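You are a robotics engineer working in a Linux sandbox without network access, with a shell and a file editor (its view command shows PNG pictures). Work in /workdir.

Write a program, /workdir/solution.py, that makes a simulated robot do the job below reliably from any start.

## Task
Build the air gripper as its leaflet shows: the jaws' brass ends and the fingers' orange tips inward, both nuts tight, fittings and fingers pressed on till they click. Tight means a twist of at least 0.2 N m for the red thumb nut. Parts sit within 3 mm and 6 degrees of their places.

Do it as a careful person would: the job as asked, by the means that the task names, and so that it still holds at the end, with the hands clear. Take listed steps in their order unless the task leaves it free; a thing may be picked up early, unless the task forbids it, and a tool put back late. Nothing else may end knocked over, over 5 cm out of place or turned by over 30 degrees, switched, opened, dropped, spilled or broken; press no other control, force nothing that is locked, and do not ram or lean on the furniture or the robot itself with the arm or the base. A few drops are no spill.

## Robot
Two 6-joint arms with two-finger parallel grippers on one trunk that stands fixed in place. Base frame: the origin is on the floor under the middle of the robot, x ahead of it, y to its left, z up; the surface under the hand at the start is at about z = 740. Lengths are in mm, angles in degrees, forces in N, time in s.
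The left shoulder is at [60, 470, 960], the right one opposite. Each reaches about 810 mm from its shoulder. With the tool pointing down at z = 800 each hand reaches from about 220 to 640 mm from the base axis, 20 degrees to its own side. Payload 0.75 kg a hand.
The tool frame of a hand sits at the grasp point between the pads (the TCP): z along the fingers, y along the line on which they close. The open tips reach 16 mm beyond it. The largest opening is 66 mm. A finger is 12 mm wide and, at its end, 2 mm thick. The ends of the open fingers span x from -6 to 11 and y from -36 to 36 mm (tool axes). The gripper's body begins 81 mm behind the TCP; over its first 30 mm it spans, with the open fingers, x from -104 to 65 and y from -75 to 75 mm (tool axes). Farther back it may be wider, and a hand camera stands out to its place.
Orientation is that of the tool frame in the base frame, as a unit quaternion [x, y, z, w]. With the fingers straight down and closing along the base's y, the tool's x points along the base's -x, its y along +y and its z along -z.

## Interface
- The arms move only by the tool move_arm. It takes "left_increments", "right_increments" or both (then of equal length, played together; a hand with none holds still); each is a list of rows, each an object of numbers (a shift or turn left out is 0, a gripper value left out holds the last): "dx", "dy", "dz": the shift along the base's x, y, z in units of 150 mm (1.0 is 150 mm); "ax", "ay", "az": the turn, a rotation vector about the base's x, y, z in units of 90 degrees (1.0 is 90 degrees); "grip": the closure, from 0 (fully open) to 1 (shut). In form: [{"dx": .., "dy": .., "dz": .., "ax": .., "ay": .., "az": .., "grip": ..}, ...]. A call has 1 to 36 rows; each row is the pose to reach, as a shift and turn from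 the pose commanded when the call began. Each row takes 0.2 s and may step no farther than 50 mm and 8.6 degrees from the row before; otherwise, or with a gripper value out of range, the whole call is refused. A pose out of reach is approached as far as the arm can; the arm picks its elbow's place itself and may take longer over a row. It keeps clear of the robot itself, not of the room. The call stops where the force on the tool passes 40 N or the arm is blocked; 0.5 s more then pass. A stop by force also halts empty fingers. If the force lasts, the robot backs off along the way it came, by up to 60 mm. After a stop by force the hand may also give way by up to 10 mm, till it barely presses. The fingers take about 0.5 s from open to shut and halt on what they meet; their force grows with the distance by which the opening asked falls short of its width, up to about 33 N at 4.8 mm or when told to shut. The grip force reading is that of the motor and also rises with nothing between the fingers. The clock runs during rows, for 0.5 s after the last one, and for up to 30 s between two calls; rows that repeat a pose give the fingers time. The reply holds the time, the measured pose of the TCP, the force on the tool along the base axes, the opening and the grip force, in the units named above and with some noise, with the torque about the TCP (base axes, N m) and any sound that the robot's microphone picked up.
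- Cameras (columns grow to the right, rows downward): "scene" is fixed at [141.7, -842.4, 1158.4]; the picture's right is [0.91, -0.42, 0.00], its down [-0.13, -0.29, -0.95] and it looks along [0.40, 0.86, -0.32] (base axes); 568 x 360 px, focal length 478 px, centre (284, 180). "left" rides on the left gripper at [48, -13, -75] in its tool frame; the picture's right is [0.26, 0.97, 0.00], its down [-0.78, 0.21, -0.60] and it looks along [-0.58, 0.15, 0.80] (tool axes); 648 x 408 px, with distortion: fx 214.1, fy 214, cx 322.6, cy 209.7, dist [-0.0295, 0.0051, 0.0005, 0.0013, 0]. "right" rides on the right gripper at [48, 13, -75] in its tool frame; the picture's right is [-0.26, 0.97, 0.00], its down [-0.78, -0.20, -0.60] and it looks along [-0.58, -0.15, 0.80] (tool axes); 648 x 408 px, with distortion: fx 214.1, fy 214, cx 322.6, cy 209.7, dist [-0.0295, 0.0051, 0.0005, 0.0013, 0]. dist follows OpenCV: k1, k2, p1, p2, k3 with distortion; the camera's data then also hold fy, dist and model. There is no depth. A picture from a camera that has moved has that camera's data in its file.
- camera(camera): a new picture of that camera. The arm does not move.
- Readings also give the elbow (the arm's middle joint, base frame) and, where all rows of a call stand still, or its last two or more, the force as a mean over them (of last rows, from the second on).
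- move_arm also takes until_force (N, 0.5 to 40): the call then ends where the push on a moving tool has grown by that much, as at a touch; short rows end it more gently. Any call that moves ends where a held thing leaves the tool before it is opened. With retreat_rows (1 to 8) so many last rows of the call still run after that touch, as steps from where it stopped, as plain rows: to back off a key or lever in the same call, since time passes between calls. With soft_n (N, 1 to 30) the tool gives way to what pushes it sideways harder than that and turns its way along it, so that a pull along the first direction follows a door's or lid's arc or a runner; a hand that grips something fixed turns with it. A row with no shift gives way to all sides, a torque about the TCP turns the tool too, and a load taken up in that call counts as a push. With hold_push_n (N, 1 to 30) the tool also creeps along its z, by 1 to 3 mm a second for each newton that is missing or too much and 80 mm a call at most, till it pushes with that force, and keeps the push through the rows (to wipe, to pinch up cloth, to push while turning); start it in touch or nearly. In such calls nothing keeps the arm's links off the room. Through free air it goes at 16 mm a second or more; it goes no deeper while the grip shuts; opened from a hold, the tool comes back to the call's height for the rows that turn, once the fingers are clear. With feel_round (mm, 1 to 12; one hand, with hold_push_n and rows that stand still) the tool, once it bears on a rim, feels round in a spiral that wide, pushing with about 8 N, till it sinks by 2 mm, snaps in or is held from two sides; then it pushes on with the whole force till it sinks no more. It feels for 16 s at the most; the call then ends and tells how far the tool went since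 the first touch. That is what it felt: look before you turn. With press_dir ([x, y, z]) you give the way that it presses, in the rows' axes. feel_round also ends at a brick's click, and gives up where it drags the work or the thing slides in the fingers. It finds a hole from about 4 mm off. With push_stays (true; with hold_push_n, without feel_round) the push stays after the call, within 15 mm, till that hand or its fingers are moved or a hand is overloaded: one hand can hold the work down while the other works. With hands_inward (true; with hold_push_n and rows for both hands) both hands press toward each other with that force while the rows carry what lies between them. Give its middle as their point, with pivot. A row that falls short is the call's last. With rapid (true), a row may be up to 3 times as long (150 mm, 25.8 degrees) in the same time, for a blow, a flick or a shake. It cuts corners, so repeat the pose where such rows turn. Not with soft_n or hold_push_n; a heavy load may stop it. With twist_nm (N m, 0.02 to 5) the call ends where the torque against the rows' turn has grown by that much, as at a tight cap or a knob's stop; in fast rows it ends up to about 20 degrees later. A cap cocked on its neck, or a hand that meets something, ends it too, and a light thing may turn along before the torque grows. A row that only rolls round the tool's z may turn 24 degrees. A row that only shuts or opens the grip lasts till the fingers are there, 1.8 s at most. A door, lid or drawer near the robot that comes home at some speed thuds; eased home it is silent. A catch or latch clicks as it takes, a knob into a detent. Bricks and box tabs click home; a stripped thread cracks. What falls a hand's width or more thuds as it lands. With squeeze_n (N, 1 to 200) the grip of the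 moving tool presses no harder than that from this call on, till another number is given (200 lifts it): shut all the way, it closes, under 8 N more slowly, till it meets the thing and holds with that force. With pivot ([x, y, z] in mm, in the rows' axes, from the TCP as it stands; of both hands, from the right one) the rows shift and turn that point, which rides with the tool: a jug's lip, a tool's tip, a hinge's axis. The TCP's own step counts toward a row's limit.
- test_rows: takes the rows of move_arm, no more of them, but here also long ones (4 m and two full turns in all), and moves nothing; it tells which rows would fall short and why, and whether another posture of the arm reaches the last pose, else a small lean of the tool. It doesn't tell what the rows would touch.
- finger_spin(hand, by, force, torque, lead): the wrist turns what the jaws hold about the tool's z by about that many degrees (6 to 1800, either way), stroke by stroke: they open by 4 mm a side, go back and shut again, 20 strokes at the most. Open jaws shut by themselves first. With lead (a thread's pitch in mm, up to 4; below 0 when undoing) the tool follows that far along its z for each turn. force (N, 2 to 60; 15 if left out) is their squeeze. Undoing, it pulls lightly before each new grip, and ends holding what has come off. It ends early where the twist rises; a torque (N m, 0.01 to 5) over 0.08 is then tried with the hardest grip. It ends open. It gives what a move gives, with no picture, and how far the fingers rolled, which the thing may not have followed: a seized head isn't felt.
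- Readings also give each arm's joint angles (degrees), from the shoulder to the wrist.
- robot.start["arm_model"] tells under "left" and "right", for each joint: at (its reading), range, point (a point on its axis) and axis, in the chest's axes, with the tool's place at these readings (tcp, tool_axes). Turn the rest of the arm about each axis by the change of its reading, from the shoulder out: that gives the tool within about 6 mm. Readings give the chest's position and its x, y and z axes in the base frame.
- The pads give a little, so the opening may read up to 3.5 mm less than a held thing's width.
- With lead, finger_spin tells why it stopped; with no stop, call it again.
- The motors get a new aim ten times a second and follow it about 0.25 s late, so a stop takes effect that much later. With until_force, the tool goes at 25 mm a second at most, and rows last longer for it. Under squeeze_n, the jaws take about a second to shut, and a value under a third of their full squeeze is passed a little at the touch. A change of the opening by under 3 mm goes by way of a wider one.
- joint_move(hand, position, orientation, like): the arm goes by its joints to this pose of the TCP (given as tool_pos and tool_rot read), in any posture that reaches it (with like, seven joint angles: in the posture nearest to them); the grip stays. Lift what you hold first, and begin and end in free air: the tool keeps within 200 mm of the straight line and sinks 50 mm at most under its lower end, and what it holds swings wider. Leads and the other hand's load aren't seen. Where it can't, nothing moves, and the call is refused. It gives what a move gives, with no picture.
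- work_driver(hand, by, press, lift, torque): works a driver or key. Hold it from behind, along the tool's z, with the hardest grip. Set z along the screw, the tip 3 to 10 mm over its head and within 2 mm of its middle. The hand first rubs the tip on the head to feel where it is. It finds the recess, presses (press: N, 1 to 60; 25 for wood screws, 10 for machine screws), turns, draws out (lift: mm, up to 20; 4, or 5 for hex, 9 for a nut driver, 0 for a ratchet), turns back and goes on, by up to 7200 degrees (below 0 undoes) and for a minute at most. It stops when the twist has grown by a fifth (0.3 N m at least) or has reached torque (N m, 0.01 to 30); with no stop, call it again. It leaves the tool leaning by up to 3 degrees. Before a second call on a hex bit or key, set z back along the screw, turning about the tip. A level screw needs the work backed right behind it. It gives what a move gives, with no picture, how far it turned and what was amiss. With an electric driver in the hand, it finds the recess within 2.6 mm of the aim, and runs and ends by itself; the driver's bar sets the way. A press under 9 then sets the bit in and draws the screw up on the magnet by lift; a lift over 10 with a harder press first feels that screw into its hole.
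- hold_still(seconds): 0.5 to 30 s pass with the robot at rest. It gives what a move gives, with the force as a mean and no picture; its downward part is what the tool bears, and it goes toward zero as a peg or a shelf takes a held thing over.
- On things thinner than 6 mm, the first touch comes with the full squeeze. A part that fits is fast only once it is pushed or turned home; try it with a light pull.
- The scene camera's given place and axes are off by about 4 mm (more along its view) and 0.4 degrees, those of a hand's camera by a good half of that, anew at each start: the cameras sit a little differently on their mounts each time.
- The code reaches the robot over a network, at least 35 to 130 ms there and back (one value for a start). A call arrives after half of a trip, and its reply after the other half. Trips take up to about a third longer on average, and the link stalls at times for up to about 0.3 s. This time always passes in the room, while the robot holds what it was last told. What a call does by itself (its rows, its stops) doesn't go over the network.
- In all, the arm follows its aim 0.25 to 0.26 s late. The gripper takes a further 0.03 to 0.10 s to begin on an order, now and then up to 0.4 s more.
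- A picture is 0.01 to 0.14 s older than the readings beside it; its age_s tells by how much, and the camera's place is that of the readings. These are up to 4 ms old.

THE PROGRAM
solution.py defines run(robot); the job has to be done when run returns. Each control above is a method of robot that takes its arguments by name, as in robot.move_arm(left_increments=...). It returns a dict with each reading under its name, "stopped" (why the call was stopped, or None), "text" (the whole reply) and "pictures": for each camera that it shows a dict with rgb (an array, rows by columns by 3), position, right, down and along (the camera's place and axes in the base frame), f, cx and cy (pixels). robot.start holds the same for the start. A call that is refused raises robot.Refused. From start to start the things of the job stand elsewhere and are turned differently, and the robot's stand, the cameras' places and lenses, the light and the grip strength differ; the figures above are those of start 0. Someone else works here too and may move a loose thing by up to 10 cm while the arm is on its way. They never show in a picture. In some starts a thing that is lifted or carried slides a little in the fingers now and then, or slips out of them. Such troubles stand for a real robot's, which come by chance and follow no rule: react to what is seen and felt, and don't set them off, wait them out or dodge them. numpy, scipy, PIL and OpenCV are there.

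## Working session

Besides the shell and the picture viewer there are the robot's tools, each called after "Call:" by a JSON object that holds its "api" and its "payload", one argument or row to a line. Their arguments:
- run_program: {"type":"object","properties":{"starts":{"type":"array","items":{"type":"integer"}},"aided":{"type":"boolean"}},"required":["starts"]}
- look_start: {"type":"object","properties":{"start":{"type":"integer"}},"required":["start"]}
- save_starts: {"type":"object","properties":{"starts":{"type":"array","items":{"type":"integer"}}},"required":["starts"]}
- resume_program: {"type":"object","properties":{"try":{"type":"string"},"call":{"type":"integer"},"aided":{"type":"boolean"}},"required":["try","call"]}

Start 0 reads:
time: 0.0
left_tool_pos: [332.5, 117.4, 1020.5]
left_tool_rot: [0.002, 1.0, 0.007, -0.006]
left_ft_force: [0.2, 0.6, 0.6]
left_torque: [-0.03, 0.04, -0.01]
left_grip_width: 65.9
left_grasp_force: 0.1
left_joint angles: [52.3, 18.0, 0.0, 73.3, 0.1, 89.8, 52.0]
left_elbow: [151.0, 349.2, 1225.9]
right_tool_pos: [314.1, -162.0, 1066.0]
right_tool_rot: [-0.002, 1.0, -0.006, -0.005]
right_ft_force: [-0.9, 0.3, -0.5]
right_torque: [0.02, 0.03, 0.01]
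right_grip_width: 66.0
right_grasp_force: 0.0
right_joint angles: [50.5, 8.5, 0.0, 78.1, 0.0, 94.3, 50.2]
right_elbow: [128.1, -388.9, 1251.0]
chest position: [-0.0, 0.1, 960.1]
chest axes: [[1.0, 0.0, 0.0], [0.0, 1.0, 0.0], [0.0, 0.0, 1.0]]
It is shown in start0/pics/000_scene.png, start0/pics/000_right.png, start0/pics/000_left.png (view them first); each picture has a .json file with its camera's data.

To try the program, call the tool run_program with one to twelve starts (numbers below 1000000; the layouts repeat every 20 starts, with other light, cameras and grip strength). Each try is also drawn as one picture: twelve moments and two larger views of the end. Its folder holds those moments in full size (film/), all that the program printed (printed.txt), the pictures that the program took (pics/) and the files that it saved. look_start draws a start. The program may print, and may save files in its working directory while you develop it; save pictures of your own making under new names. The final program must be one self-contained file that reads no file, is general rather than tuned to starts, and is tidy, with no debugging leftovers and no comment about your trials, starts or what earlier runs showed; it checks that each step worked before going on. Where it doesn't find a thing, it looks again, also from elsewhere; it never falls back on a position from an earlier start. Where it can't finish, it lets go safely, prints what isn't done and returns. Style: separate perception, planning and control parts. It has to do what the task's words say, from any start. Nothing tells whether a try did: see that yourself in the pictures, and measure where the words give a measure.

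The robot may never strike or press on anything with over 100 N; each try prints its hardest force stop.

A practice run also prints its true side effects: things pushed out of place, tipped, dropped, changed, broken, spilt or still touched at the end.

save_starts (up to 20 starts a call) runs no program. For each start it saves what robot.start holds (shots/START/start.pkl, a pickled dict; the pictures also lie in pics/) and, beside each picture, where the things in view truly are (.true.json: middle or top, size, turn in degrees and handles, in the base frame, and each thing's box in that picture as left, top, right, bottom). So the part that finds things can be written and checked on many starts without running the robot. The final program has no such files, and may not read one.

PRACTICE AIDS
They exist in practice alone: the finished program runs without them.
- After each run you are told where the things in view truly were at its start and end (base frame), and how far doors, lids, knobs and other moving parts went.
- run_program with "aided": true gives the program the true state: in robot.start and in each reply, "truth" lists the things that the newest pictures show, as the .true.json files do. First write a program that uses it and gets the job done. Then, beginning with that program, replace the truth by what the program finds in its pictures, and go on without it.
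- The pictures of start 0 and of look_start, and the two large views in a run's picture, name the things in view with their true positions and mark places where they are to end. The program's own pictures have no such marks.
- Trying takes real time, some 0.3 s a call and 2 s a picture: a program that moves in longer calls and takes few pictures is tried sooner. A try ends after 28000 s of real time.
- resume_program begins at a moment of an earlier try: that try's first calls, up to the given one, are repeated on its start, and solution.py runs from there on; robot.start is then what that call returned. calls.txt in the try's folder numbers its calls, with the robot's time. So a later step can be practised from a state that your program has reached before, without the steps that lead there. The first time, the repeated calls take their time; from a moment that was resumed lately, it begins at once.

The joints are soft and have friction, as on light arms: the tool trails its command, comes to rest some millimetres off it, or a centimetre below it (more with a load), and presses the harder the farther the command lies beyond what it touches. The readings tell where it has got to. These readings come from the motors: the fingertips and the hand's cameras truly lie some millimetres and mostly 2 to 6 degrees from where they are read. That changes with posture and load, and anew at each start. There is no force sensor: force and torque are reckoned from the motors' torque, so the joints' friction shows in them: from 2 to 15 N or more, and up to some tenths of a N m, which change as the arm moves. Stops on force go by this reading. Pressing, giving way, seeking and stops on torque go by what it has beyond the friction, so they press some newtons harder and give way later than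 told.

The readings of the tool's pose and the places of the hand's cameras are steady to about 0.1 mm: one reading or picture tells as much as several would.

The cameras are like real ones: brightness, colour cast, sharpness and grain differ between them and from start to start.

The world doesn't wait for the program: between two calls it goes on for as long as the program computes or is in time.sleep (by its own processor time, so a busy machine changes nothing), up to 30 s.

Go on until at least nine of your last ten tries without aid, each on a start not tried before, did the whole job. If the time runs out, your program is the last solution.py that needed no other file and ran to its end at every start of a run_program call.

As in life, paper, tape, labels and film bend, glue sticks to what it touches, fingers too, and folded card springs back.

```bash
cd /workdir; ls -laR . | head -50; cat start0/pics/*.json; nproc; free -g; python3 -V; pip list 2>/dev/null
```

```text
.:
total 16
drwxr-xr-x  4 agent agent 4096 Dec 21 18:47 .
drwxr-xr-x 22 root  root  4096 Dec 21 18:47 ..
drwxr-xr-x  2 agent agent 4096 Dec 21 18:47 pics
drwxr-xr-x  3 agent agent 4096 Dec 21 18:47 start0

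./pics:
total 8
drwxr-xr-x 2 agent agent 4096 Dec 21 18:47 .
drwxr-xr-x 4 agent agent 4096 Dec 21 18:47 ..

./start0:
total 12
drwxr-xr-x 3 agent agent 4096 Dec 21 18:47 .
drwxr-xr-x 4 agent agent 4096 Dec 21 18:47 ..
drwxr-xr-x 2 agent agent 4096 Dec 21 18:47 pics

./start0/pics:
total 960
drwxr-xr-x 2 agent agent   4096 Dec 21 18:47 .
drwxr-xr-x 3 agent agent   4096 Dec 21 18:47 ..
-rw-r--r-- 1 agent agent    273 Jan  1  1970 000_left.json
-rw-r--r-- 1 agent agent 308175 Jan  1  1970 000_left.png
-rw-r--r-- 1 agent agent    273 Jan  1  1970 000_right.json
-rw-r--r-- 1 agent agent 333221 Jan  1  1970 000_right.png
-rw-r--r-- 1 agent agent    197 Jan  1  1970 000_scene.json
-rw-r--r-- 1 agent agent 311720 Jan  1  1970 000_scene.png
{"position": [285.0, 103.9, 1094.7], "right": [-0.2547, 0.9669, 0.0157], "down": [0.7828, 0.1967, 0.5904], "along": [0.5677, 0.1627, -0.807], "f": 214.1, "cx": 322.6, "cy": 209.7, "fy": 214.0, "dist": [-0.0295, 0.0051, 0.0005, 0.0013, 0], "model": "radial", "age_s": 0.033}{"position": [267.1, -148.4, 1140.7], "right": [0.2506, 0.968, -0.0149], "down": [0.7824, -0.1934, 0.592], "along": [0.5702, -0.16, -0.8058], "f": 214.1, "cx": 322.6, "cy": 209.7, "fy": 214.0, "dist": [-0.0295, 0.0051, 0.0005, 0.0013, 0], "model": "radial", "age_s": 0.042}{"position": [141.7, -842.4, 1158.4], "right": [0.9069, -0.4213, 0.0], "down": [-0.1339, -0.2883, -0.9481], "along": [0.3994, 0.8599, -0.3179], "f": 477.8, "cx": 284.0, "cy": 180.0, "age_s": 0.029}2
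               total        used        free      shared  buff/cache   available
Mem:               3           0           3           0           0           3
Swap:              0           0           0
Python 3.13.15
```

View /workdir/start0/pics/000_scene.png

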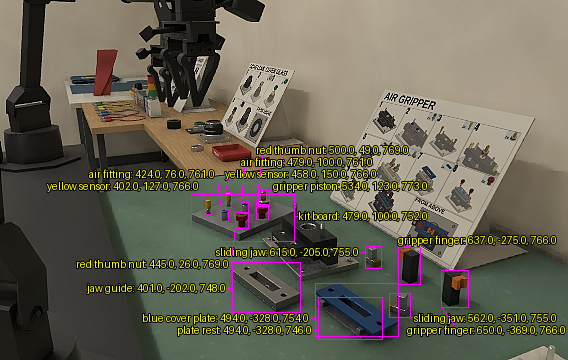

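View /workdir/start0/pics/000_right.png

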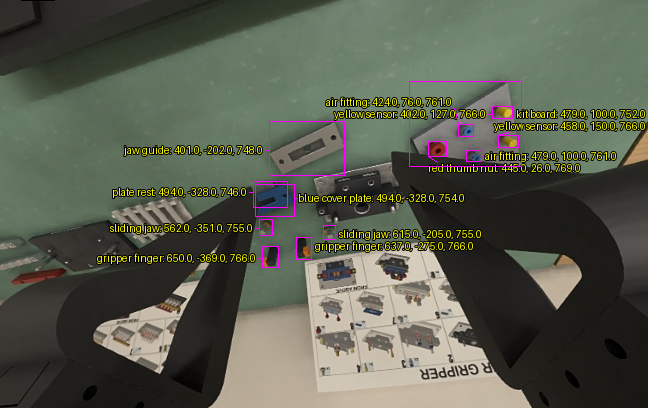

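View /workdir/start0/pics/000_left.png

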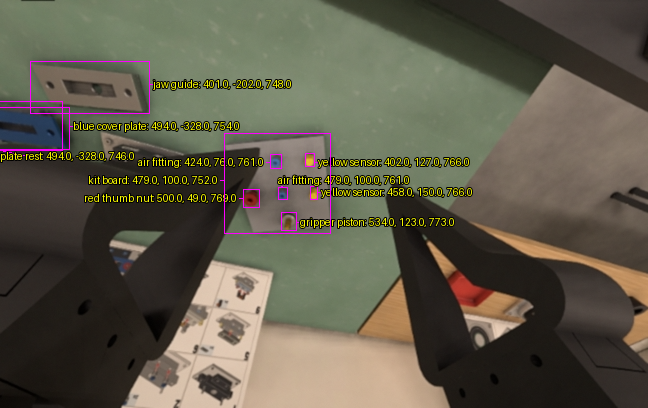

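Call:
{"api": "save_starts", "payload": {
  "starts": [0,1,2,3,4,5,6,7,8,9,10,11,12,13,14,15,16,17,18,19]
}}

```text
shots/0: start.pkl, pics/000_scene.true.json, pics/000_right.true.json, pics/000_left.true.json
shots/1: start.pkl, pics/000_scene.true.json, pics/000_right.true.json, pics/000_left.true.json
shots/2: start.pkl, pics/000_scene.true.json, pics/000_right.true.json, pics/000_left.true.json
shots/3: start.pkl, pics/000_scene.true.json, pics/000_right.true.json, pics/000_left.true.json
shots/4: start.pkl, pics/000_scene.true.json, pics/000_right.true.json, pics/000_left.true.json
shots/5: start.pkl, pics/000_scene.true.json, pics/000_right.true.json, pics/000_left.true.json
shots/6: start.pkl, pics/000_scene.true.json, pics/000_right.true.json, pics/000_left.true.json
shots/7: start.pkl, pics/000_scene.true.json, pics/000_right.true.json, pics/000_left.true.json
shots/8: start.pkl, pics/000_scene.true.json, pics/000_right.true.json, pics/000_left.true.json
shots/9: start.pkl, pics/000_scene.true.json, pics/000_right.true.json, pics/000_left.true.json
shots/10: start.pkl, pics/000_scene.true.json, pics/000_right.true.json, pics/000_left.true.json
shots/11: start.pkl, pics/000_scene.true.json, pics/000_right.true.json, pics/000_left.true.json
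shots/12: start.pkl, pics/000_scene.true.json, pics/000_right.true.json, pics/000_left.true.json
shots/13: start.pkl, pics/000_scene.true.json, pics/000_right.true.json, pics/000_left.true.json
shots/14: start.pkl, pics/000_scene.true.json, pics/000_right.true.json, pics/000_left.true.json
shots/15: start.pkl, pics/000_scene.true.json, pics/000_right.true.json, pics/000_left.true.json
shots/16: start.pkl, pics/000_scene.true.json, pics/000_right.true.json, pics/000_left.true.json
shots/17: start.pkl, pics/000_scene.true.json, pics/000_right.true.json, pics/000_left.true.json
shots/18: start.pkl, pics/000_scene.true.json, pics/000_right.true.json, pics/000_left.true.json
shots/19: start.pkl, pics/000_scene.true.json, pics/000_right.true.json, pics/000_left.true.json
```

```bash
cd /workdir; ls -R shots | head -40; cat shots/0/pics/*scene*.true.json; python3 -c "
import pickle
d=pickle.load(open('shots/0/start.pkl','rb'))
for k,v in d.items():
    if k!='pictures': print(k,':',v)
print({k:(v if k!='rgb' else v.shape) for k,v in d['pictures']['left'].items()})
"; python3 -c "import cv2,scipy,numpy,PIL;print(cv2.__version__,scipy.__version__,numpy.__version__,PIL.__version__)"; python3 -c "import matplotlib"; python3 -c "import sklearn"; python3 -c "import torch"; which gcc g++
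```

```text
shots:
0
1
10
11
12
13
14
15
16
17
18
19
2
3
4
5
6
7
8
9

shots/0:
pics
start.pkl

shots/0/pics:
000_left.json
000_left.png
000_left.true.json
000_right.json
000_right.png
000_right.true.json
000_scene.json
000_scene.png
000_scene.true.json

shots/1:
pics
start.pkl
{"time_s": 0.0, "things": [{"name": "gripper piston", "centre": [534.0, 123.0, 773.0], "size": [26.0, 26.0, 35.0], "yaw": 113.0, "tilt": 0, "foot_top_z": [756.0, 791.0], "box": [258, 190, 269, 206]}, {"name": "jaw guide", "centre": [401.0, -202.0, 748.0], "size": [132.0, 48.0, 16.0], "yaw": -78.0, "tilt": 0, "foot_top_z": [740.0, 756.0], "box": [232, 262, 300, 312]}, {"name": "blue cover plate", "centre": [494.0, -328.0, 754.0], "size": [132.0, 48.0, 5.0], "yaw": -81.0, "tilt": 0, "foot_top_z": [752.0, 757.0], "box": [315, 283, 398, 336]}, {"name": "sliding jaw", "centre": [615.0, -205.0, 755.0], "size": [26.0, 16.0, 31.0], "yaw": 96.0, "tilt": 0, "foot_top_z": [740.0, 771.0], "box": [365, 246, 381, 268]}, {"name": "yellow sensor", "centre": [402.0, 127.0, 766.0], "size": [13.0, 13.0, 44.0], "yaw": 113.0, "tilt": 0, "foot_top_z": [744.0, 788.0], "box": [205, 199, 211, 214]}, {"name": "sliding jaw", "centre": [562.0, -351.0, 755.0], "size": [26.0, 16.0, 31.0], "yaw": -63.0, "tilt": 0, "foot_top_z": [740.0, 771.0], "box": [389, 293, 410, 317]}, {"name": "yellow sensor", "centre": [458.0, 150.0, 766.0], "size": [13.0, 13.0, 44.0], "yaw": 113.0, "tilt": 0, "foot_top_z": [744.0, 788.0], "box": [225, 192, 231, 207]}, {"name": "gripper finger", "centre": [637.0, -275.0, 766.0], "size": [30.0, 19.0, 52.0], "yaw": -85.0, "tilt": 0, "foot_top_z": [740.0, 792.0], "box": [398, 247, 420, 284]}, {"name": "air fitting", "centre": [424.0, 76.0, 761.0], "size": [14.0, 14.0, 32.0], "yaw": 113.0, "tilt": 0, "foot_top_z":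 [745.0, 777.0], "box": [221, 209, 228, 221]}, {"name": "red thumb nut", "centre": [445.0, 26.0, 769.0], "size": [26.0, 26.0, 27.0], "yaw": 113.0, "tilt": 0, "foot_top_z": [756.0, 783.0], "box": [235, 212, 248, 228]}, {"name": "gripper finger", "centre": [650.0, -369.0, 766.0], "size": [30.0, 19.0, 52.0], "yaw": 85.0, "tilt": 0, "foot_top_z": [740.0, 792.0], "box": [441, 270, 468, 307]}, {"name": "air fitting", "centre": [479.0, 100.0, 761.0], "size": [14.0, 14.0, 32.0], "yaw": 113.0, "tilt": 0, "foot_top_z": [745.0, 777.0], "box": [241, 202, 248, 213]}, {"name": "red thumb nut", "centre": [500.0, 49.0, 769.0], "size": [26.0, 26.0, 27.0], "yaw": 113.0, "tilt": 0, "foot_top_z": [756.0, 783.0], "box": [256, 204, 268, 219]}, {"name": "kit board", "centre": [479.0, 100.0, 752.0], "size": [160.0, 180.0, 24.0], "yaw": -67.0, "tilt": 0, "foot_top_z": [740.0, 764.0], "box": [191, 194, 294, 241]}, {"name": "plate rest", "centre": [494.0, -328.0, 746.0], "size": [100.0, 60.0, 12.0], "yaw": -81.0, "tilt": 0, "foot_top_z": [740.0, 752.0], "box": [318, 297, 382, 339]}]}stopped : None
text : time: 0.0
left_tool_pos: [332.5, 117.4, 1020.5]
left_tool_rot: [0.002, 1.0, 0.007, -0.006]
left_ft_force: [0.2, 0.6, 0.6]
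left_torque: [-0.03, 0.04, -0.01]
left_grip_width: 65.9
left_grasp_force: 0.1
left_joint angles: [52.3, 18.0, 0.0, 73.3, 0.1, 89.8, 52.0]
left_elbow: [151.0, 349.2, 1225.9]
right_tool_pos: [314.1, -162.0, 1066.0]
right_tool_rot: [-0.002, 1.0, -0.006, -0.005]
right_ft_force: [-0.9, 0.3, -0.5]
right_torque: [0.02, 0.03, 0.01]
right_grip_width: 66.0
right_grasp_force: 0.0
right_joint angles: [50.5, 8.5, 0.0, 78.1, 0.0, 94.3, 50.2]
right_elbow: [128.1, -388.9, 1251.0]
chest position: [-0.0, 0.1, 960.1]
chest axes: [[1.0, 0.0, 0.0], [0.0, 1.0, 0.0], [0.0, 0.0, 1.0]]
time : 0.0
left_tool_pos : [332.5, 117.4, 1020.5]
left_tool_rot : [0.002, 1.0, 0.007, -0.006]
left_ft_force : [0.2, 0.6, 0.6]
left_torque : [-0.03, 0.04, -0.01]
left_grip_width : 65.9
left_grasp_force : 0.1
left_joint angles : [52.3, 18.0, 0.0, 73.3, 0.1, 89.8, 52.0]
left_elbow : [151.0, 349.2, 1225.9]
right_tool_pos : [314.1, -162.0, 1066.0]
right_tool_rot : [-0.002, 1.0, -0.006, -0.005]
right_ft_force : [-0.9, 0.3, -0.5]
right_torque : [0.02, 0.03, 0.01]
right_grip_width : 66.0
right_grasp_force : 0.0
right_joint angles : [50.5, 8.5, 0.0, 78.1, 0.0, 94.3, 50.2]
right_elbow : [128.1, -388.9, 1251.0]
chest position : [-0.0, 0.1, 960.1]
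chest axes : [[1.0, 0.0, 0.0], [0.0, 1.0, 0.0], [0.0, 0.0, 1.0]]
arm_model : {'left': {'at': [52.26, 18.04, 0.0, 73.26, 0.11, 89.78, 52.05], 'range': [[-175.0, 175.0], [-104.0, 70.0], [0.0, 0.0], [2.0, 178.0], [-175.0, 175.0], [-105.0, 126.0], [-175.0, 175.0]], 'point': [[60.0, 470.0, -48.0], [60.0, 470.0, 0.0], [60.0, 470.0, 0.0], [151.5, 351.8, 266.8], [273.9, 193.7, 262.3], [335.1, 114.6, 260.0], [333.7, 116.0, 155.3]], 'axis': [[0.0, 0.0, -1.0], [0.7908, 0.6121, 0.0], [0.0, 0.0, 0.0], [0.7908, 0.6121, 0.0], [-0.6119, 0.7906, 0.0226], [0.7908, 0.6121, -0.0018], [0.013, -0.0137, 0.9998]], 'slides': [False, False, False, False, False, False, False], 'tcp': [332.6, 117.3, 60.3], 'tool_axes': [[-0.9999, 0.0028, 0.0122], [0.0029, 0.9999, 0.0137], [-0.0122, 0.0137, -0.9998]]}, 'right': {'at': [50.49, 8.49, 0.0, 78.11, 0.0, 94.35, 50.22], 'range': [[-175.0, 175.0], [-104.0, 70.0], [0.0, 0.0], [2.0, 178.0], [-175.0, 175.0], [-105.0, 126.0], [-175.0, 175.0]], 'point': [[60.0, -470.0, -48.1], [60.0, -470.0, 0.0], [60.0, -470.0, 0.0], [125.6, -390.4, 287.9], [252.7, -236.4, 299.8], [316.2, -159.3, 305.7], [315.1, -160.7, 201.0]], 'axis': [[0.0, 0.0, 1.0], [-0.7715, 0.6362, 0.0], [0.0, 0.0, 0.0], [-0.7715, 0.6362, 0.0], [0.6351, 0.7702, 0.0594], [-0.7715, 0.6362, 0.0], [-0.0104, -0.0127, -0.9999]], 'slides': [False, False, False, False, False, False, False], 'tcp': [314.2, -161.9, 106.0], 'tool_axes': [[-0.9999, -0.0039, 0.0097], [-0.004, 0.9999, -0.0126], [-0.0096, -0.0127, -0.9999]]}}
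{'position': array([ 285. ,  103.9, 1094.7]), 'right': array([-0.2547,  0.9669,  0.0157]), 'down': array([0.7828, 0.1967, 0.5904]), 'along': array([ 0.5677,  0.1627, -0.807 ]), 'f': 214.1, 'cx': 322.6, 'cy': 209.7, 'fy': 214.0, 'dist': array([-0.0295,  0.0051,  0.0005,  0.0013,  0.    ]), 'model': 'radial', 'age_s': 0.033, 'rgb': (408, 648, 3)}
4.12.0 1.16.1 2.3.5 12.3.0Traceback (most recent call last):
  File "<string>", line 1, in <module>
    import matplotlib
ModuleNotFoundError: No module named 'matplotlib'
Traceback (most recent call last):
  File "<string>", line 1, in <module>
    import sklearn
ModuleNotFoundError: No module named 'sklearn'
Traceback (most recent call last):
  File "<string>", line 1, in <module>
    import torch
ModuleNotFoundError: No module named 'torch'
which: no gcc in (/usr/local/sbin:/usr/local/bin:/usr/sbin:/usr/bin:/sbin:/bin)
which: no g++ in (/usr/local/sbin:/usr/local/bin:/usr/sbin:/usr/bin:/sbin:/bin)
```

```bash
cd /workdir; python3 -c "
import json,glob
for s in range(20):
    T={}
    for c in ['scene','left','right']:
        for t in json.load(open(f'shots/{s}/pics/000_{c}.true.json'))['things']:
            T[(t['name'],tuple(t['centre']))]=t
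    print('---',s, json.load(open(f'shots/{s}/pics/000_scene.json'))['position'])
    print('; '.join(f\"{k[0].split()[-1]} {[int(x) for x in k[1]]} y{t['yaw']:.0f}\" for k,t in sorted(T.items())))
"
python3 -c "
import cv2,numpy as np
ims=[cv2.imread(f'/workdir/shots/{s}/pics/000_scene.png') for s in range(20)]
print([i.shape for i in ims])
"
```

```text
--- 0 [141.7, -842.4, 1158.4]
fitting [424, 76, 761] y113; fitting [479, 100, 761] y113; plate [494, -328, 754] y-81; finger [637, -275, 766] y-85; finger [650, -369, 766] y85; piston [534, 123, 773] y113; guide [401, -202, 748] y-78; board [479, 100, 752] y-67; rest [494, -328, 746] y-81; nut [445, 26, 769] y113; nut [500, 49, 769] y113; jaw [562, -351, 755] y-63; jaw [615, -205, 755] y96; sensor [402, 127, 766] y113; sensor [458, 150, 766] y113
--- 1 [230.6, -941.9, 1129.6]
fitting [367, 116, 761] y88; fitting [427, 114, 761] y88; plate [535, -372, 754] y-84; finger [677, -223, 766] y-88; finger [743, -336, 766] y94; piston [487, 112, 773] y88; guide [395, -315, 748] y-56; board [427, 114, 752] y-92; rest [535, -372, 746] y-84; nut [366, 61, 769] y88; nut [425, 59, 769] y88; jaw [604, -301, 755] y-66; jaw [624, -133, 755] y93; sensor [369, 171, 766] y88; sensor [429, 169, 766] y88
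--- 2 [-40.1, -1207.2, 1218.5]
fitting [387, 34, 761] y123; fitting [437, 67, 761] y123; plate [524, -309, 754] y-85; finger [554, -412, 766] y99; finger [602, -258, 766] y-104; piston [487, 100, 773] y123; guide [377, -335, 748] y-122; board [437, 67, 752] y-57; rest [524, -309, 746] y-85; nut [417, -12, 769] y123; nut [467, 21, 769] y123; jaw [600, -382, 755] y-123; jaw [656, -170, 755] y105; sensor [357, 80, 766] y123; sensor [407, 113, 766] y123
--- 3 [106.2, -851.6, 1203.7]
fitting [356, 123, 761] y86; fitting [416, 119, 761] y86; plate [538, -309, 754] y-72; finger [659, -252, 766] y-96; finger [677, -332, 766] y92; piston [476, 114, 773] y86; guide [378, -220, 748] y-76; board [416, 119, 752] y-94; rest [538, -309, 746] y-72; nut [352, 69, 769] y86; nut [412, 64, 769] y86; jaw [609, -236, 755] y-76; jaw [673, -152, 755] y119; sensor [361, 178, 766] y86; sensor [421, 174, 766] y86
--- 4 [93.2, 553.1, 1147.2]
fitting [358, -7, 761] y128; fitting [406, 30, 761] y128; plate [543, -308, 754] y-99; finger [619, -392, 766] y117; finger [666, -157, 766] y-105; piston [453, 67, 773] y128; guide [348, -252, 748] y-66; board [406, 30, 752] y-52; nut [392, -50, 769] y128; nut [439, -13, 769] y128; jaw [613, -234, 755] y91; jaw [619, -288, 755] y-112; shaft [480, -659, 760] y-90; shaft [480, -627, 760] y-90; sensor [324, 36, 766] y128; sensor [372, 73, 766] y128
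--- 5 [224.3, 685.1, 1153.6]
fitting [472, 160, 761] y70; fitting [528, 139, 761] y70; plate [462, -316, 754] y-90; finger [649, -207, 766] y-97; finger [674, -288, 766] y74; piston [584, 118, 773] y70; guide [349, -275, 748] y-110; board [528, 139, 752] y-110; rest [462, -316, 746] y-90; nut [453, 108, 769] y70; nut [509, 87, 769] y70; jaw [586, -297, 755] y96; jaw [608, -372, 755] y-122; sensor [491, 211, 766] y70; sensor [547, 190, 766] y70
--- 6 [-153.1, -946.8, 1331.8]
fitting [372, 78, 761] y118; fitting [425, 106, 761] y118; plate [547, -340, 754] y-114; finger [650, -361, 766] y92; finger [678, -274, 766] y-87; piston [478, 134, 773] y118; guide [445, -294, 748] y-80; nut [397, 30, 769] y118; nut [450, 58, 769] y118; jaw [632, -264, 755] y-100; jaw [670, -209, 755] y111; shaft [480, -659, 760] y-90; shaft [480, -627, 760] y-90; shaft [480, -595, 760] y-90; sensor [346, 127, 766] y118; sensor [399, 155, 766] y118
--- 7 [138.0, 651.2, 1117.2]
fitting [394, 99, 761] y111; fitting [451, 120, 761] y111; plate [508, -317, 754] y-65; finger [654, -150, 766] y-77; finger [683, -259, 766] y84; piston [507, 141, 773] y111; guide [383, -273, 748] y-85; board [451, 120, 752] y-69; rest [508, -317, 746] y-65; nut [414, 47, 769] y111; nut [470, 69, 769] y111; jaw [619, -198, 755] y82; jaw [657, -204, 755] y-121; sensor [375, 150, 766] y111; sensor [431, 171, 766] y111
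--- 8 [273.9, 698.5, 1215.3]
fitting [336, 106, 761] y75; fitting [394, 90, 761] y75; plate [462, -309, 754] y-108; finger [591, -271, 766] y-127; finger [686, -332, 766] y89; piston [452, 74, 773] y75; guide [358, -314, 748] y-99; board [394, 90, 752] y-105; rest [462, -309, 746] y-108; nut [322, 53, 769] y75; nut [380, 37, 769] y75; jaw [541, -278, 755] y-85; jaw [576, -330, 755] y129; shaft [480, -531, 760] y-90; sensor [351, 159, 766] y75; sensor [409, 143, 766] y75
--- 9 [-24.5, -1100.0, 1374.8]
fitting [450, 116, 761] y83; fitting [509, 109, 761] y83; plate [508, -365, 754] y-78; finger [571, -268, 766] y95; finger [619, -131, 766] y-79; piston [569, 101, 773] y83; guide [367, -245, 748] y-75; board [509, 109, 752] y-97; rest [508, -365, 746] y-78; nut [443, 62, 769] y83; nut [503, 54, 769] y83; jaw [590, -339, 755] y-80; jaw [683, -170, 755] y106; sensor [457, 171, 766] y83; sensor [516, 163, 766] y83
--- 10 [320.8, 683.2, 1080.5]
fitting [355, 66, 761] y89; fitting [415, 66, 761] y89; plate [524, -325, 754] y-114; finger [656, -322, 766] y122; finger [695, -224, 766] y-91; piston [475, 65, 773] y89; guide [402, -219, 748] y-78; board [415, 66, 752] y-91; rest [524, -325, 746] y-114; nut [355, 11, 769] y89; nut [415, 11, 769] y89; jaw [604, -340, 755] y-84; jaw [609, -255, 755] y103; shaft [480, -531, 760] y-90; sensor [356, 121, 766] y89; sensor [416, 121, 766] y89
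--- 11 [17.8, 886.4, 1407.1]
fitting [458, 114, 761] y120; fitting [510, 144, 761] y120; plate [449, -331, 754] y-106; finger [552, -272, 766] y71; finger [619, -301, 766] y-80; piston [562, 173, 773] y120; guide [329, -251, 748] y-78; board [510, 144, 752] y-60; rest [449, -331, 746] y-106; nut [485, 66, 769] y120; nut [537, 96, 769] y120; jaw [536, -356, 755] y-58; jaw [637, -226, 755] y100; sensor [431, 162, 766] y120; sensor [483, 191, 766] y120
--- 12 [277.8, -891.1, 1199.4]
fitting [469, 79, 761] y82; fitting [529, 71, 761] y82; plate [507, -358, 754] y-91; finger [624, -409, 766] y94; finger [639, -301, 766] y-82; piston [588, 63, 773] y82; guide [366, -236, 748] y-71; board [529, 71, 752] y-98; rest [507, -358, 746] y-91; nut [462, 25, 769] y82; nut [521, 17, 769] y82; jaw [569, -300, 755] y101; jaw [622, -353, 755] y-61; sensor [477, 134, 766] y82; sensor [536, 126, 766] y82
--- 13 [122.9, 619.3, 1088.7]
fitting [375, 64, 761] y105; fitting [433, 79, 761] y105; plate [535, -352, 754] y-92; finger [630, -187, 766] y-93; finger [650, -257, 766] y117; piston [491, 94, 773] y105; guide [387, -245, 748] y-103; board [433, 79, 752] y-75; nut [389, 11, 769] y105; nut [447, 26, 769] y105; jaw [609, -263, 755] y86; jaw [620, -367, 755] y-99; sensor [361, 117, 766] y105; sensor [419, 133, 766] y105
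--- 14 [327.8, 711.7, 1092.1]
fitting [407, 92, 761] y117; fitting [461, 119, 761] y117; plate [545, -309, 754] y-113; finger [633, -371, 766] y86; finger [665, -280, 766] y-83; piston [515, 146, 773] y117; guide [333, -233, 748] y-122; board [461, 119, 752] y-63; rest [545, -309, 746] y-113; nut [432, 43, 769] y117; nut [486, 70, 769] y117; jaw [621, -305, 755] y-105; jaw [657, -189, 755] y68; sensor [383, 142, 766] y117; sensor [436, 168, 766] y117
--- 15 [46.8, -1229.3, 1180.9]
fitting [365, 116, 761] y92; fitting [425, 118, 761] y92; plate [526, -351, 754] y-93; finger [586, -413, 766] y85; finger [628, -175, 766] y-91; piston [485, 120, 773] y92; guide [424, -345, 748] y-84; board [425, 118, 752] y-88; rest [526, -351, 746] y-93; nut [366, 61, 769] y92; nut [426, 63, 769] y92; jaw [609, -257, 755] y133; jaw [634, -372, 755] y-51; sensor [363, 171, 766] y92; sensor [423, 173, 766] y92
--- 16 [-118.0, 493.8, 1171.9]
fitting [457, 131, 761] y74; fitting [515, 114, 761] y74; plate [524, -306, 754] y-100; finger [620, -399, 766] y103; finger [640, -276, 766] y-89; leaflet [758, -14, 873] y-89; piston [572, 97, 773] y74; guide [416, -199, 748] y-83; board [515, 114, 752] y-106; rest [524, -306, 746] y-100; nut [442, 79, 769] y74; nut [499, 62, 769] y74; jaw [627, -132, 755] y62; jaw [634, -337, 755] y-60; sensor [473, 184, 766] y74; sensor [530, 167, 766] y74
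--- 17 [-129.2, 461.1, 1117.6]
fitting [407, 105, 761] y106; fitting [464, 122, 761] y106; plate [565, -341, 754] y-90; finger [669, -275, 766] y-114; finger [691, -365, 766] y94; piston [522, 138, 773] y106; guide [442, -372, 748] y-95; board [464, 122, 752] y-74; rest [565, -341, 746] y-90; nut [422, 52, 769] y106; nut [480, 69, 769] y106; jaw [631, -351, 755] y-66; jaw [649, -211, 755] y126; sensor [391, 158, 766] y106; sensor [449, 174, 766] y106
--- 18 [93.0, 963.9, 1126.2]
fitting [376, 45, 761] y107; fitting [434, 63, 761] y107; plate [538, -348, 754] y-77; finger [637, -218, 766] y-119; finger [693, -310, 766] y73; piston [491, 80, 773] y107; guide [413, -309, 748] y-119; board [434, 63, 752] y-73; rest [538, -348, 746] y-77; nut [392, -7, 769] y107; nut [449, 10, 769] y107; jaw [622, -359, 755] y-66; jaw [629, -281, 755] y96; sensor [360, 98, 766] y107; sensor [418, 115, 766] y107
--- 19 [109.9, 666.7, 1108.4]
fitting [377, 143, 761] y67; fitting [433, 119, 761] y67; plate [492, -370, 754] y-88; finger [570, -280, 766] y-81; finger [579, -376, 766] y105; piston [488, 95, 773] y67; guide [317, -199, 748] y-48; board [433, 119, 752] y-113; rest [492, -370, 746] y-88; nut [356, 92, 769] y67; nut [411, 68, 769] y67; jaw [531, -243, 755] y80; jaw [748, -267, 755] y-102; shaft [480, -531, 760] y-90; sensor [399, 193, 766] y67; sensor [454, 169, 766] y67
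[(360, 568, 3), (360, 568, 3), (360, 568, 3), (360, 568, 3), (360, 568, 3), (360, 568, 3), (360, 568, 3), (360, 568, 3), (360, 568, 3), (360, 568, 3), (360, 568, 3), (360, 568, 3), (360, 568, 3), (360, 568, 3), (360, 568, 3), (360, 568, 3), (360, 568, 3), (360, 568, 3), (360, 568, 3), (360, 568, 3)]
```

```bash
cd /workdir; mkdir -p v; cat > mont.py <<'EOF'
import cv2,numpy as np,sys
def mont(ims,cols,out,scale=1,labels=None):
    h=max(i.shape[0] for i in ims);w=max(i.shape[1] for i in ims)
    rows=(len(ims)+cols-1)//cols
    M=np.zeros((rows*h,cols*w,3),np.uint8)
    for k,i in enumerate(ims):
        r,c=divmod(k,cols)
        M[r*h:r*h+i.shape[0],c*w:c*w+i.shape[1]]=i
    if scale!=1: M=cv2.resize(M,None,fx=scale,fy=scale,interpolation=cv2.INTER_CUBIC if scale>1 else cv2.INTER_AREA)
    if labels:
        for k,l in enumerate(labels):
            r,c=divmod(k,cols)
            cv2.putText(M,str(l),(int(c*w*scale)+4,int(r*h*scale)+16),cv2.FONT_HERSHEY_SIMPLEX,0.5,(0,0,0),3)
            cv2.putText(M,str(l),(int(c*w*scale)+4,int(r*h*scale)+16),cv2.FONT_HERSHEY_SIMPLEX,0.5,(0,255,255),1)
    cv2.imwrite(out,M)
if __name__=='__main__':
    out=sys.argv[1];cols=int(sys.argv[2]);sc=float(sys.argv[3])
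    mont([cv2.imread(p) for p in sys.argv[4:]],cols,out,sc,[p.split('/')[-1][:-4] for p in sys.argv[4:]])
EOF
python3 -c "
from mont import *
import pickle
d=pickle.load(open('shots/0/start.pkl','rb'))
i=d['pictures']['scene']['rgb'][:,:,::-1]
cv2.imwrite('v/a.png',cv2.resize(i[80:350,170:540],None,fx=4,fy=4,interpolation=cv2.INTER_CUBIC))
mont([cv2.imread(f'shots/{s}/pics/000_scene.png') for s in range(1,10)],3,'v/b.png')
"
```

```text
(no output)
```

View /workdir/v/a.png

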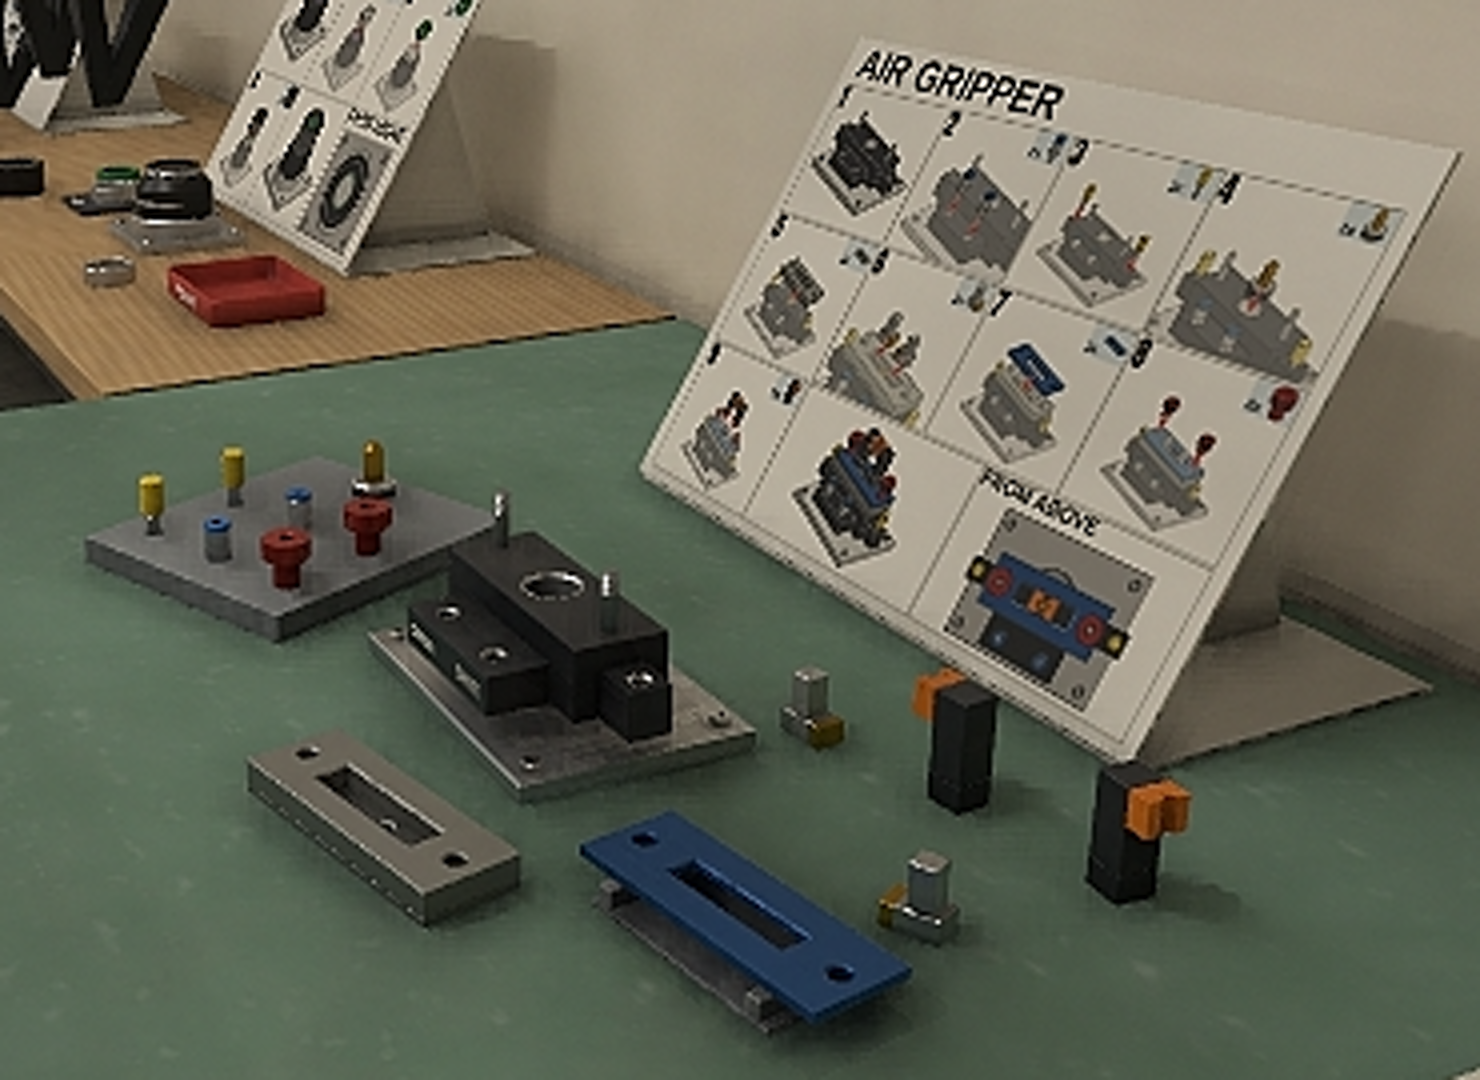

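View /workdir/v/b.png

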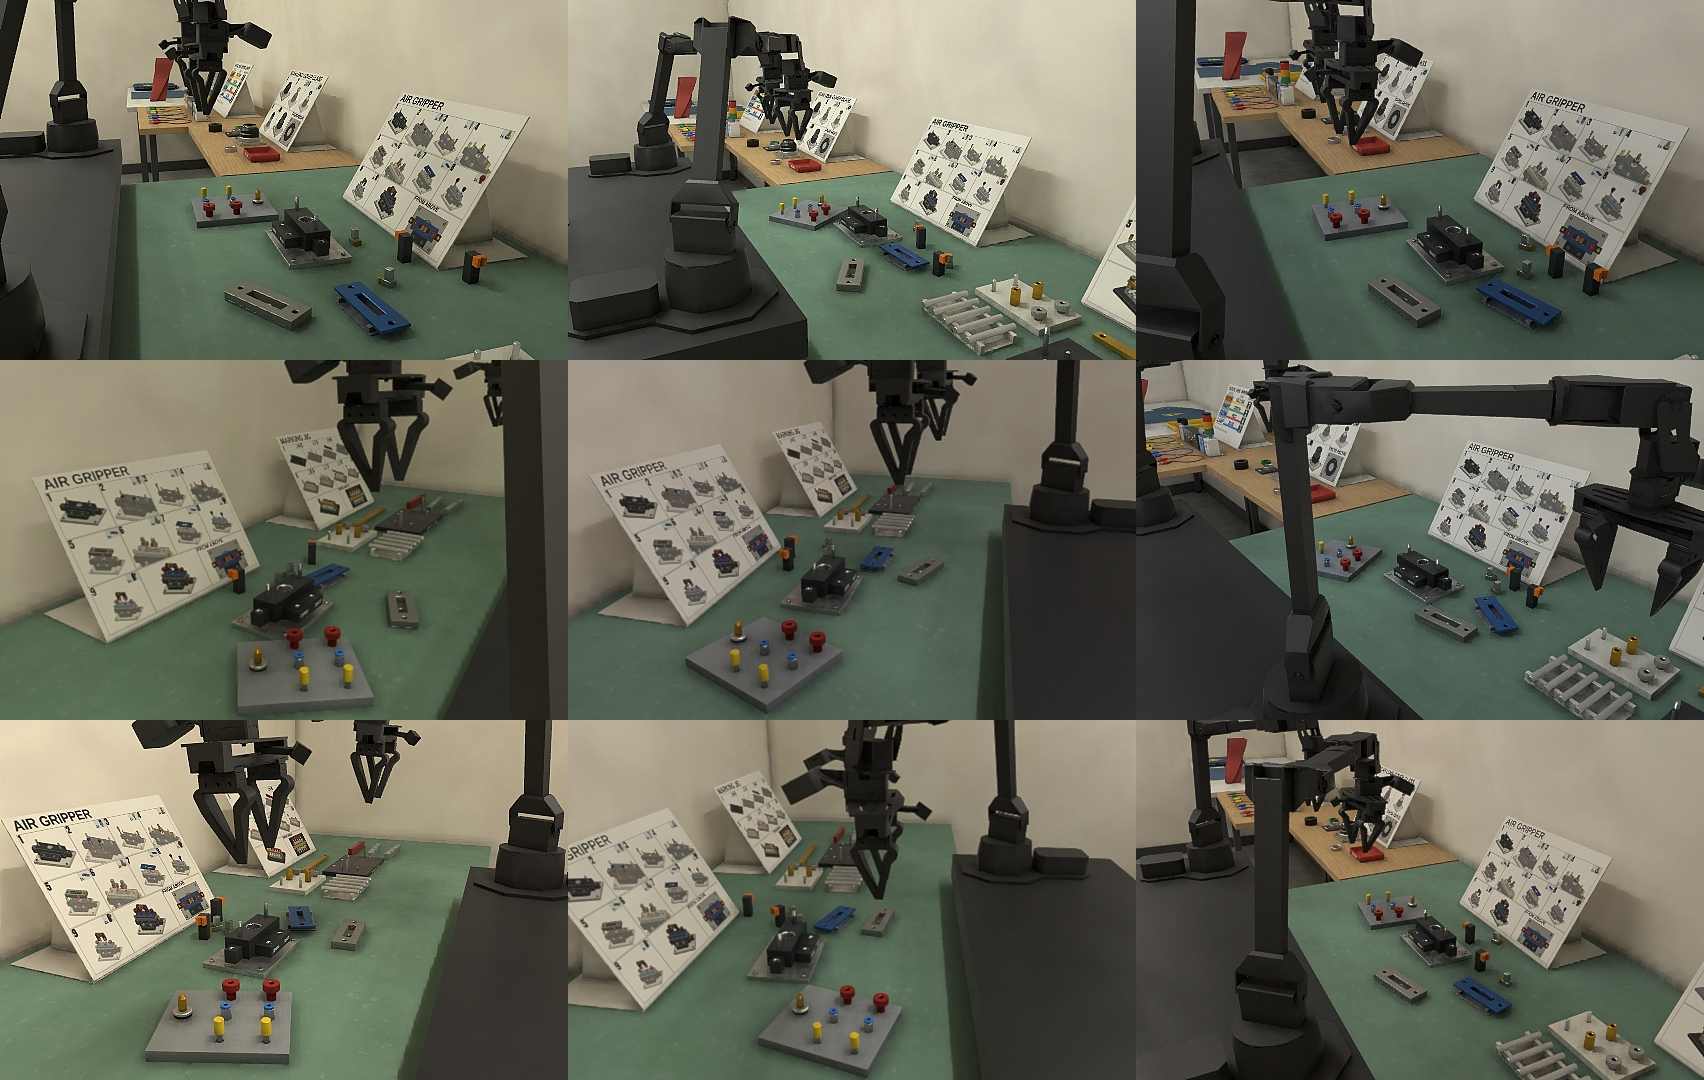

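```bash
cd /workdir; cat > solution.py <<'EOF'
import numpy as np, pickle, time
from scipy.spatial.transform import Rotation as Rot

def pose(r,h):
    return np.array(r[h+'_tool_pos'],float), Rot.from_quat(r[h+'_tool_rot'])
DOWN=Rot.from_quat([0,1,0,0])
class A:
    def __init__(s,robot):
        s.robot=robot; s.r=robot.start; s.log=[]
    def rec(s,tag,r):
        s.r=r if 'left_tool_pos' in r else s.r
        s.log.append((tag,r))
    def rel(s,h,d,rv=(0,0,0),grip=None,step=40,hold=0,**kw):
        d=np.array(d,float);rv=np.array(rv,float)
        n=max(1,int(np.ceil(max(np.linalg.norm(d)/step,np.linalg.norm(rv)/8.0))))
        rows=[]
        for i in list(range(1,n+1))+[n]*hold:
            f=i/n
            row=dict(dx=d[0]*f/150,dy=d[1]*f/150,dz=d[2]*f/150,ax=rv[0]*f/90,ay=rv[1]*f/90,az=rv[2]*f/90)
            if grip is not None: row['grip']=grip
            rows.append(row)
        t=time.time()
        r=s.robot.move_arm(**{h+'_increments':rows},**kw)
        s.rec('move',r)
        print('move',h,d.round(1),rv.round(1),'->',r[h+'_tool_pos'],(pose(r,h)[1]*DOWN.inv()).as_rotvec(degrees=True).round(2),r[h+'_ft_force'],r['stopped'],list(r.get('pictures',{})),round(time.time()-t,2))
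        return r
    def goto(s,h,p,R,**kw):
        p0,R0=pose(s.r,h)
        return s.rel(h,np.array(p)-p0,(R*R0.inv()).as_rotvec(degrees=True),**kw)
    def cam(s,c):
        t=time.time()
        r=s.robot.camera(camera=c); s.rec('cam',r); print('cam',c,list(r.keys()),round(time.time()-t,2)); return r
def run(robot):
    a=A(robot)
    print([m for m in dir(robot) if not m.startswith('_')])
    r=a.goto('left',[332,250,1020],DOWN)
    print(r['text']); print(r.keys())
    r=a.goto('right',[560,-130,980],Rot.from_euler('y',-20,degrees=True)*DOWN)
    r=a.cam('right'); print(r['text'])
    a.goto('right',[620,-60,960],Rot.from_euler('y',-20,degrees=True)*DOWN)
    a.cam('right')
    a.goto('right',[600,-180,900],Rot.from_euler('y',-20,degrees=True)*DOWN)
    a.cam('right')
    a.goto('right',[480,-100,900],DOWN)
    a.cam('right')
    a.goto('right',[500,-100,840],DOWN)
    a.cam('right')
    a.cam('scene')
    pickle.dump(a.log,open('log.pkl','wb'))
EOF
```

```text
(no output)
```

Call:
{"api": "run_program", "payload": {
  "starts": [0],
  "aided": true
}}

```text
start 0: the program ran to its end; ended at 8 s after 12 calls; force stops 0; side effects: none; picture: runs/002_start0/film.png
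truly, at the start (base frame, mm): gripper piston middle [534.0, 123.0, 773.0], turned 113.0 degrees; jaw guide middle [401.0, -202.0, 748.0], turned -78.0 degrees; blue cover plate middle [494.0, -328.0, 754.0], turned -81.0 degrees; sliding jaw middle [615.0, -205.0, 755.0], turned 96.0 degrees; yellow sensor middle [402.0, 127.0, 766.0], turned 113.0 degrees; sliding jaw middle [562.0, -351.0, 755.0], turned -63.0 degrees; yellow sensor middle [458.0, 150.0, 766.0], turned 113.0 degrees; gripper finger middle [637.0, -275.0, 766.0], turned -85.0 degrees; air fitting middle [424.0, 76.0, 761.0], turned 113.0 degrees; red thumb nut middle [445.0, 26.0, 769.0], turned 113.0 degrees; gripper finger middle [650.0, -369.0, 766.0], turned 85.0 degrees; air fitting middle [479.0, 100.0, 761.0], turned 113.0 degrees; red thumb nut middle [500.0, 49.0, 769.0], turned 113.0 degrees; kit board middle [479.0, 100.0, 752.0], turned -67.0 degrees; plate rest middle [494.0, -328.0, 746.0], turned -81.0 degrees
truly, at the end (base frame, mm): gripper piston middle [534.0, 123.0, 773.0], turned 113.0 degrees; jaw guide middle [401.0, -202.0, 748.0], turned -78.0 degrees; blue cover plate middle [494.0, -328.0, 754.0], turned -81.0 degrees; sliding jaw middle [615.0, -205.0, 755.0], turned 96.0 degrees; yellow sensor middle [402.0, 127.0, 766.0], turned 113.0 degrees; sliding jaw middle [562.0, -351.0, 755.0], turned -63.0 degrees; yellow sensor middle [458.0, 150.0, 766.0], turned 113.0 degrees; gripper finger middle [637.0, -275.0, 766.0], turned -85.0 degrees; air fitting middle [424.0, 76.0, 761.0], turned 113.0 degrees; red thumb nut middle [445.0, 26.0, 769.0], turned 113.0 degrees; gripper finger middle [650.0, -369.0, 766.0], turned 85.0 degrees; air fitting middle [479.0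, 100.0, 761.0], turned 113.0 degrees; red thumb nut middle [500.0, 49.0, 769.0], turned 113.0 degrees; kit board middle [479.0, 100.0, 752.0], turned -67.0 degrees; plate rest middle [494.0, -328.0, 746.0], turned -81.0 degrees; gripper leaflet middle [812.0, -86.0, 873.0], turned -90.0 degrees
['Refused', 'start']
move left [ -0.5 132.6  -0.5] [-0.8 -0.7  0.2] -> [334.1, 248.2, 1020.2] [0.11 0.23 0.23] [6.6, -6.0, 1.8] None [] 2.89
time: 1.4
left_tool_pos: [334.1, 248.2, 1020.2]
left_tool_rot: [-0.002, 1.0, 0.001, -0.002]
left_ft_force: [6.6, -6.0, 1.8]
left_torque: [0.16, 0.07, 0.05]
left_grip_width: 65.9
left_grasp_force: 0.1
left_joint angles: [38.9, -0.6, 0.0, 98.4, 0.2, 82.6, 39.0]
left_elbow: [103.6, 432.7, 1260.2]
right_tool_pos: [314.4, -162.3, 1066.0]
right_tool_rot: [-0.002, 1.0, -0.007, -0.004]
right_ft_force: [0.8, -0.2, 0.3]
right_torque: [0.05, 0.06, 0.01]
right_grip_width: 66.0
right_grasp_force: 0.1
right_joint angles: [50.5, 8.5, 0.0, 78.1, -0.1, 94.3, 50.2]
right_elbow: [128.1, -388.9, 1251.0]
left joints allow a turn about the tool's z of: [210.0, -130.0]
chest position: [-0.0, 0.1, 960.1]
chest axes: [[1.0, 0.0, 0.0], [0.0, 1.0, 0.0], [0.0, 0.0, 1.0]]
dict_keys(['stopped', 'text', 'time', 'left_tool_pos', 'left_tool_rot', 'left_ft_force', 'left_torque', 'left_grip_width', 'left_grasp_force', 'left_joint angles', 'left_elbow', 'right_tool_pos', 'right_tool_rot', 'right_ft_force', 'right_torque', 'right_grip_width', 'right_grasp_force', 'right_joint angles', 'right_elbow', "left joints allow a turn about the tool's z of", 'chest position', 'chest axes', 'truth', 'pictures'])
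move right [245.6  32.3 -86. ] [  0.8 -20.5  -0.1] -> [556.4, -131.8, 975.7] [  0.   -19.11   0.35] [-12.1, -9.2, -2.6] None [] 3.71
cam right ['stopped', 'text', 'taken', 'truth', 'pictures'] 1.65
taken
move right [ 63.6  71.8 -15.7] [ 0.1 -0.9 -0.3] -> [574.3, -116.5, 967.7] [ -0.35 -19.     0.12] [-5.0, -3.8, -0.5] None [] 1.54
cam right ['stopped', 'text', 'taken', 'truth', 'pictures'] 1.63
move right [ 25.7 -63.5 -67.7] [ 0.4 -1.  -0.1] -> [597.6, -178.3, 904.4] [  0.46 -20.85  -0.23] [-5.1, -3.2, -0.1] None [] 2.53
cam right ['stopped', 'text', 'taken', 'truth', 'pictures'] 1.97
move right [-117.6   78.3   -4.4] [-0.5 20.8  0.2] -> [479.7, -97.9, 901.5] [-0.23 -0.34  0.34] [-12.6, -10.4, -2.3] None [] 2.8
cam right ['stopped', 'text', 'taken', 'truth', 'pictures'] 1.63
move right [ 20.3  -2.1 -61.5] [ 0.2  0.3 -0.3] -> [499.8, -102.4, 842.0] [ 0.23  0.   -0.46] [-6.1, -5.3, 2.0] None [] 2.13
cam right ['stopped', 'text', 'taken', 'truth', 'pictures'] 1.71
cam scene ['stopped', 'text', 'taken', 'truth', 'pictures'] 1.01
```

```bash
cd /workdir; ls -R runs/002_start0; cat runs/002_start0/calls.txt
```

```text
runs/002_start0:
calls.txt
film
film.png
log.pkl
pics
printed.txt
solution.py

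runs/002_start0/film:
00_0s.png
01_0s.png
02_6s.png
03_6s.png
04_6s.png
05_6s.png
06_8s.png
07_8s.png
08_8s.png
09_8s.png
10_8s.png
11_8s.png

runs/002_start0/pics:
000_left.json
000_left.png
000_right.json
000_right.png
000_scene.json
000_scene.png
003_right.json
003_right.png
005_right.json
005_right.png
008_right.json
008_right.png
010_right.json
010_right.png
012_right.json
012_right.png
013_scene.json
013_scene.png
1 1.4 s move_arm
2 3.3 s move_arm
3 3.4 s camera
4 4.2 s move_arm
5 4.3 s camera
6 5.6 s move_arm
7 5.6 s camera
8 7.0 s move_arm
9 7.1 s camera
10 8.0 s move_arm
11 8.1 s camera
12 8.2 s camera
```

```bash
cd /workdir; python3 mont.py v/a.png 2 1.4 runs/002_start0/pics/0{05,08,10,12}_right.png
```

```text
(no output)
```

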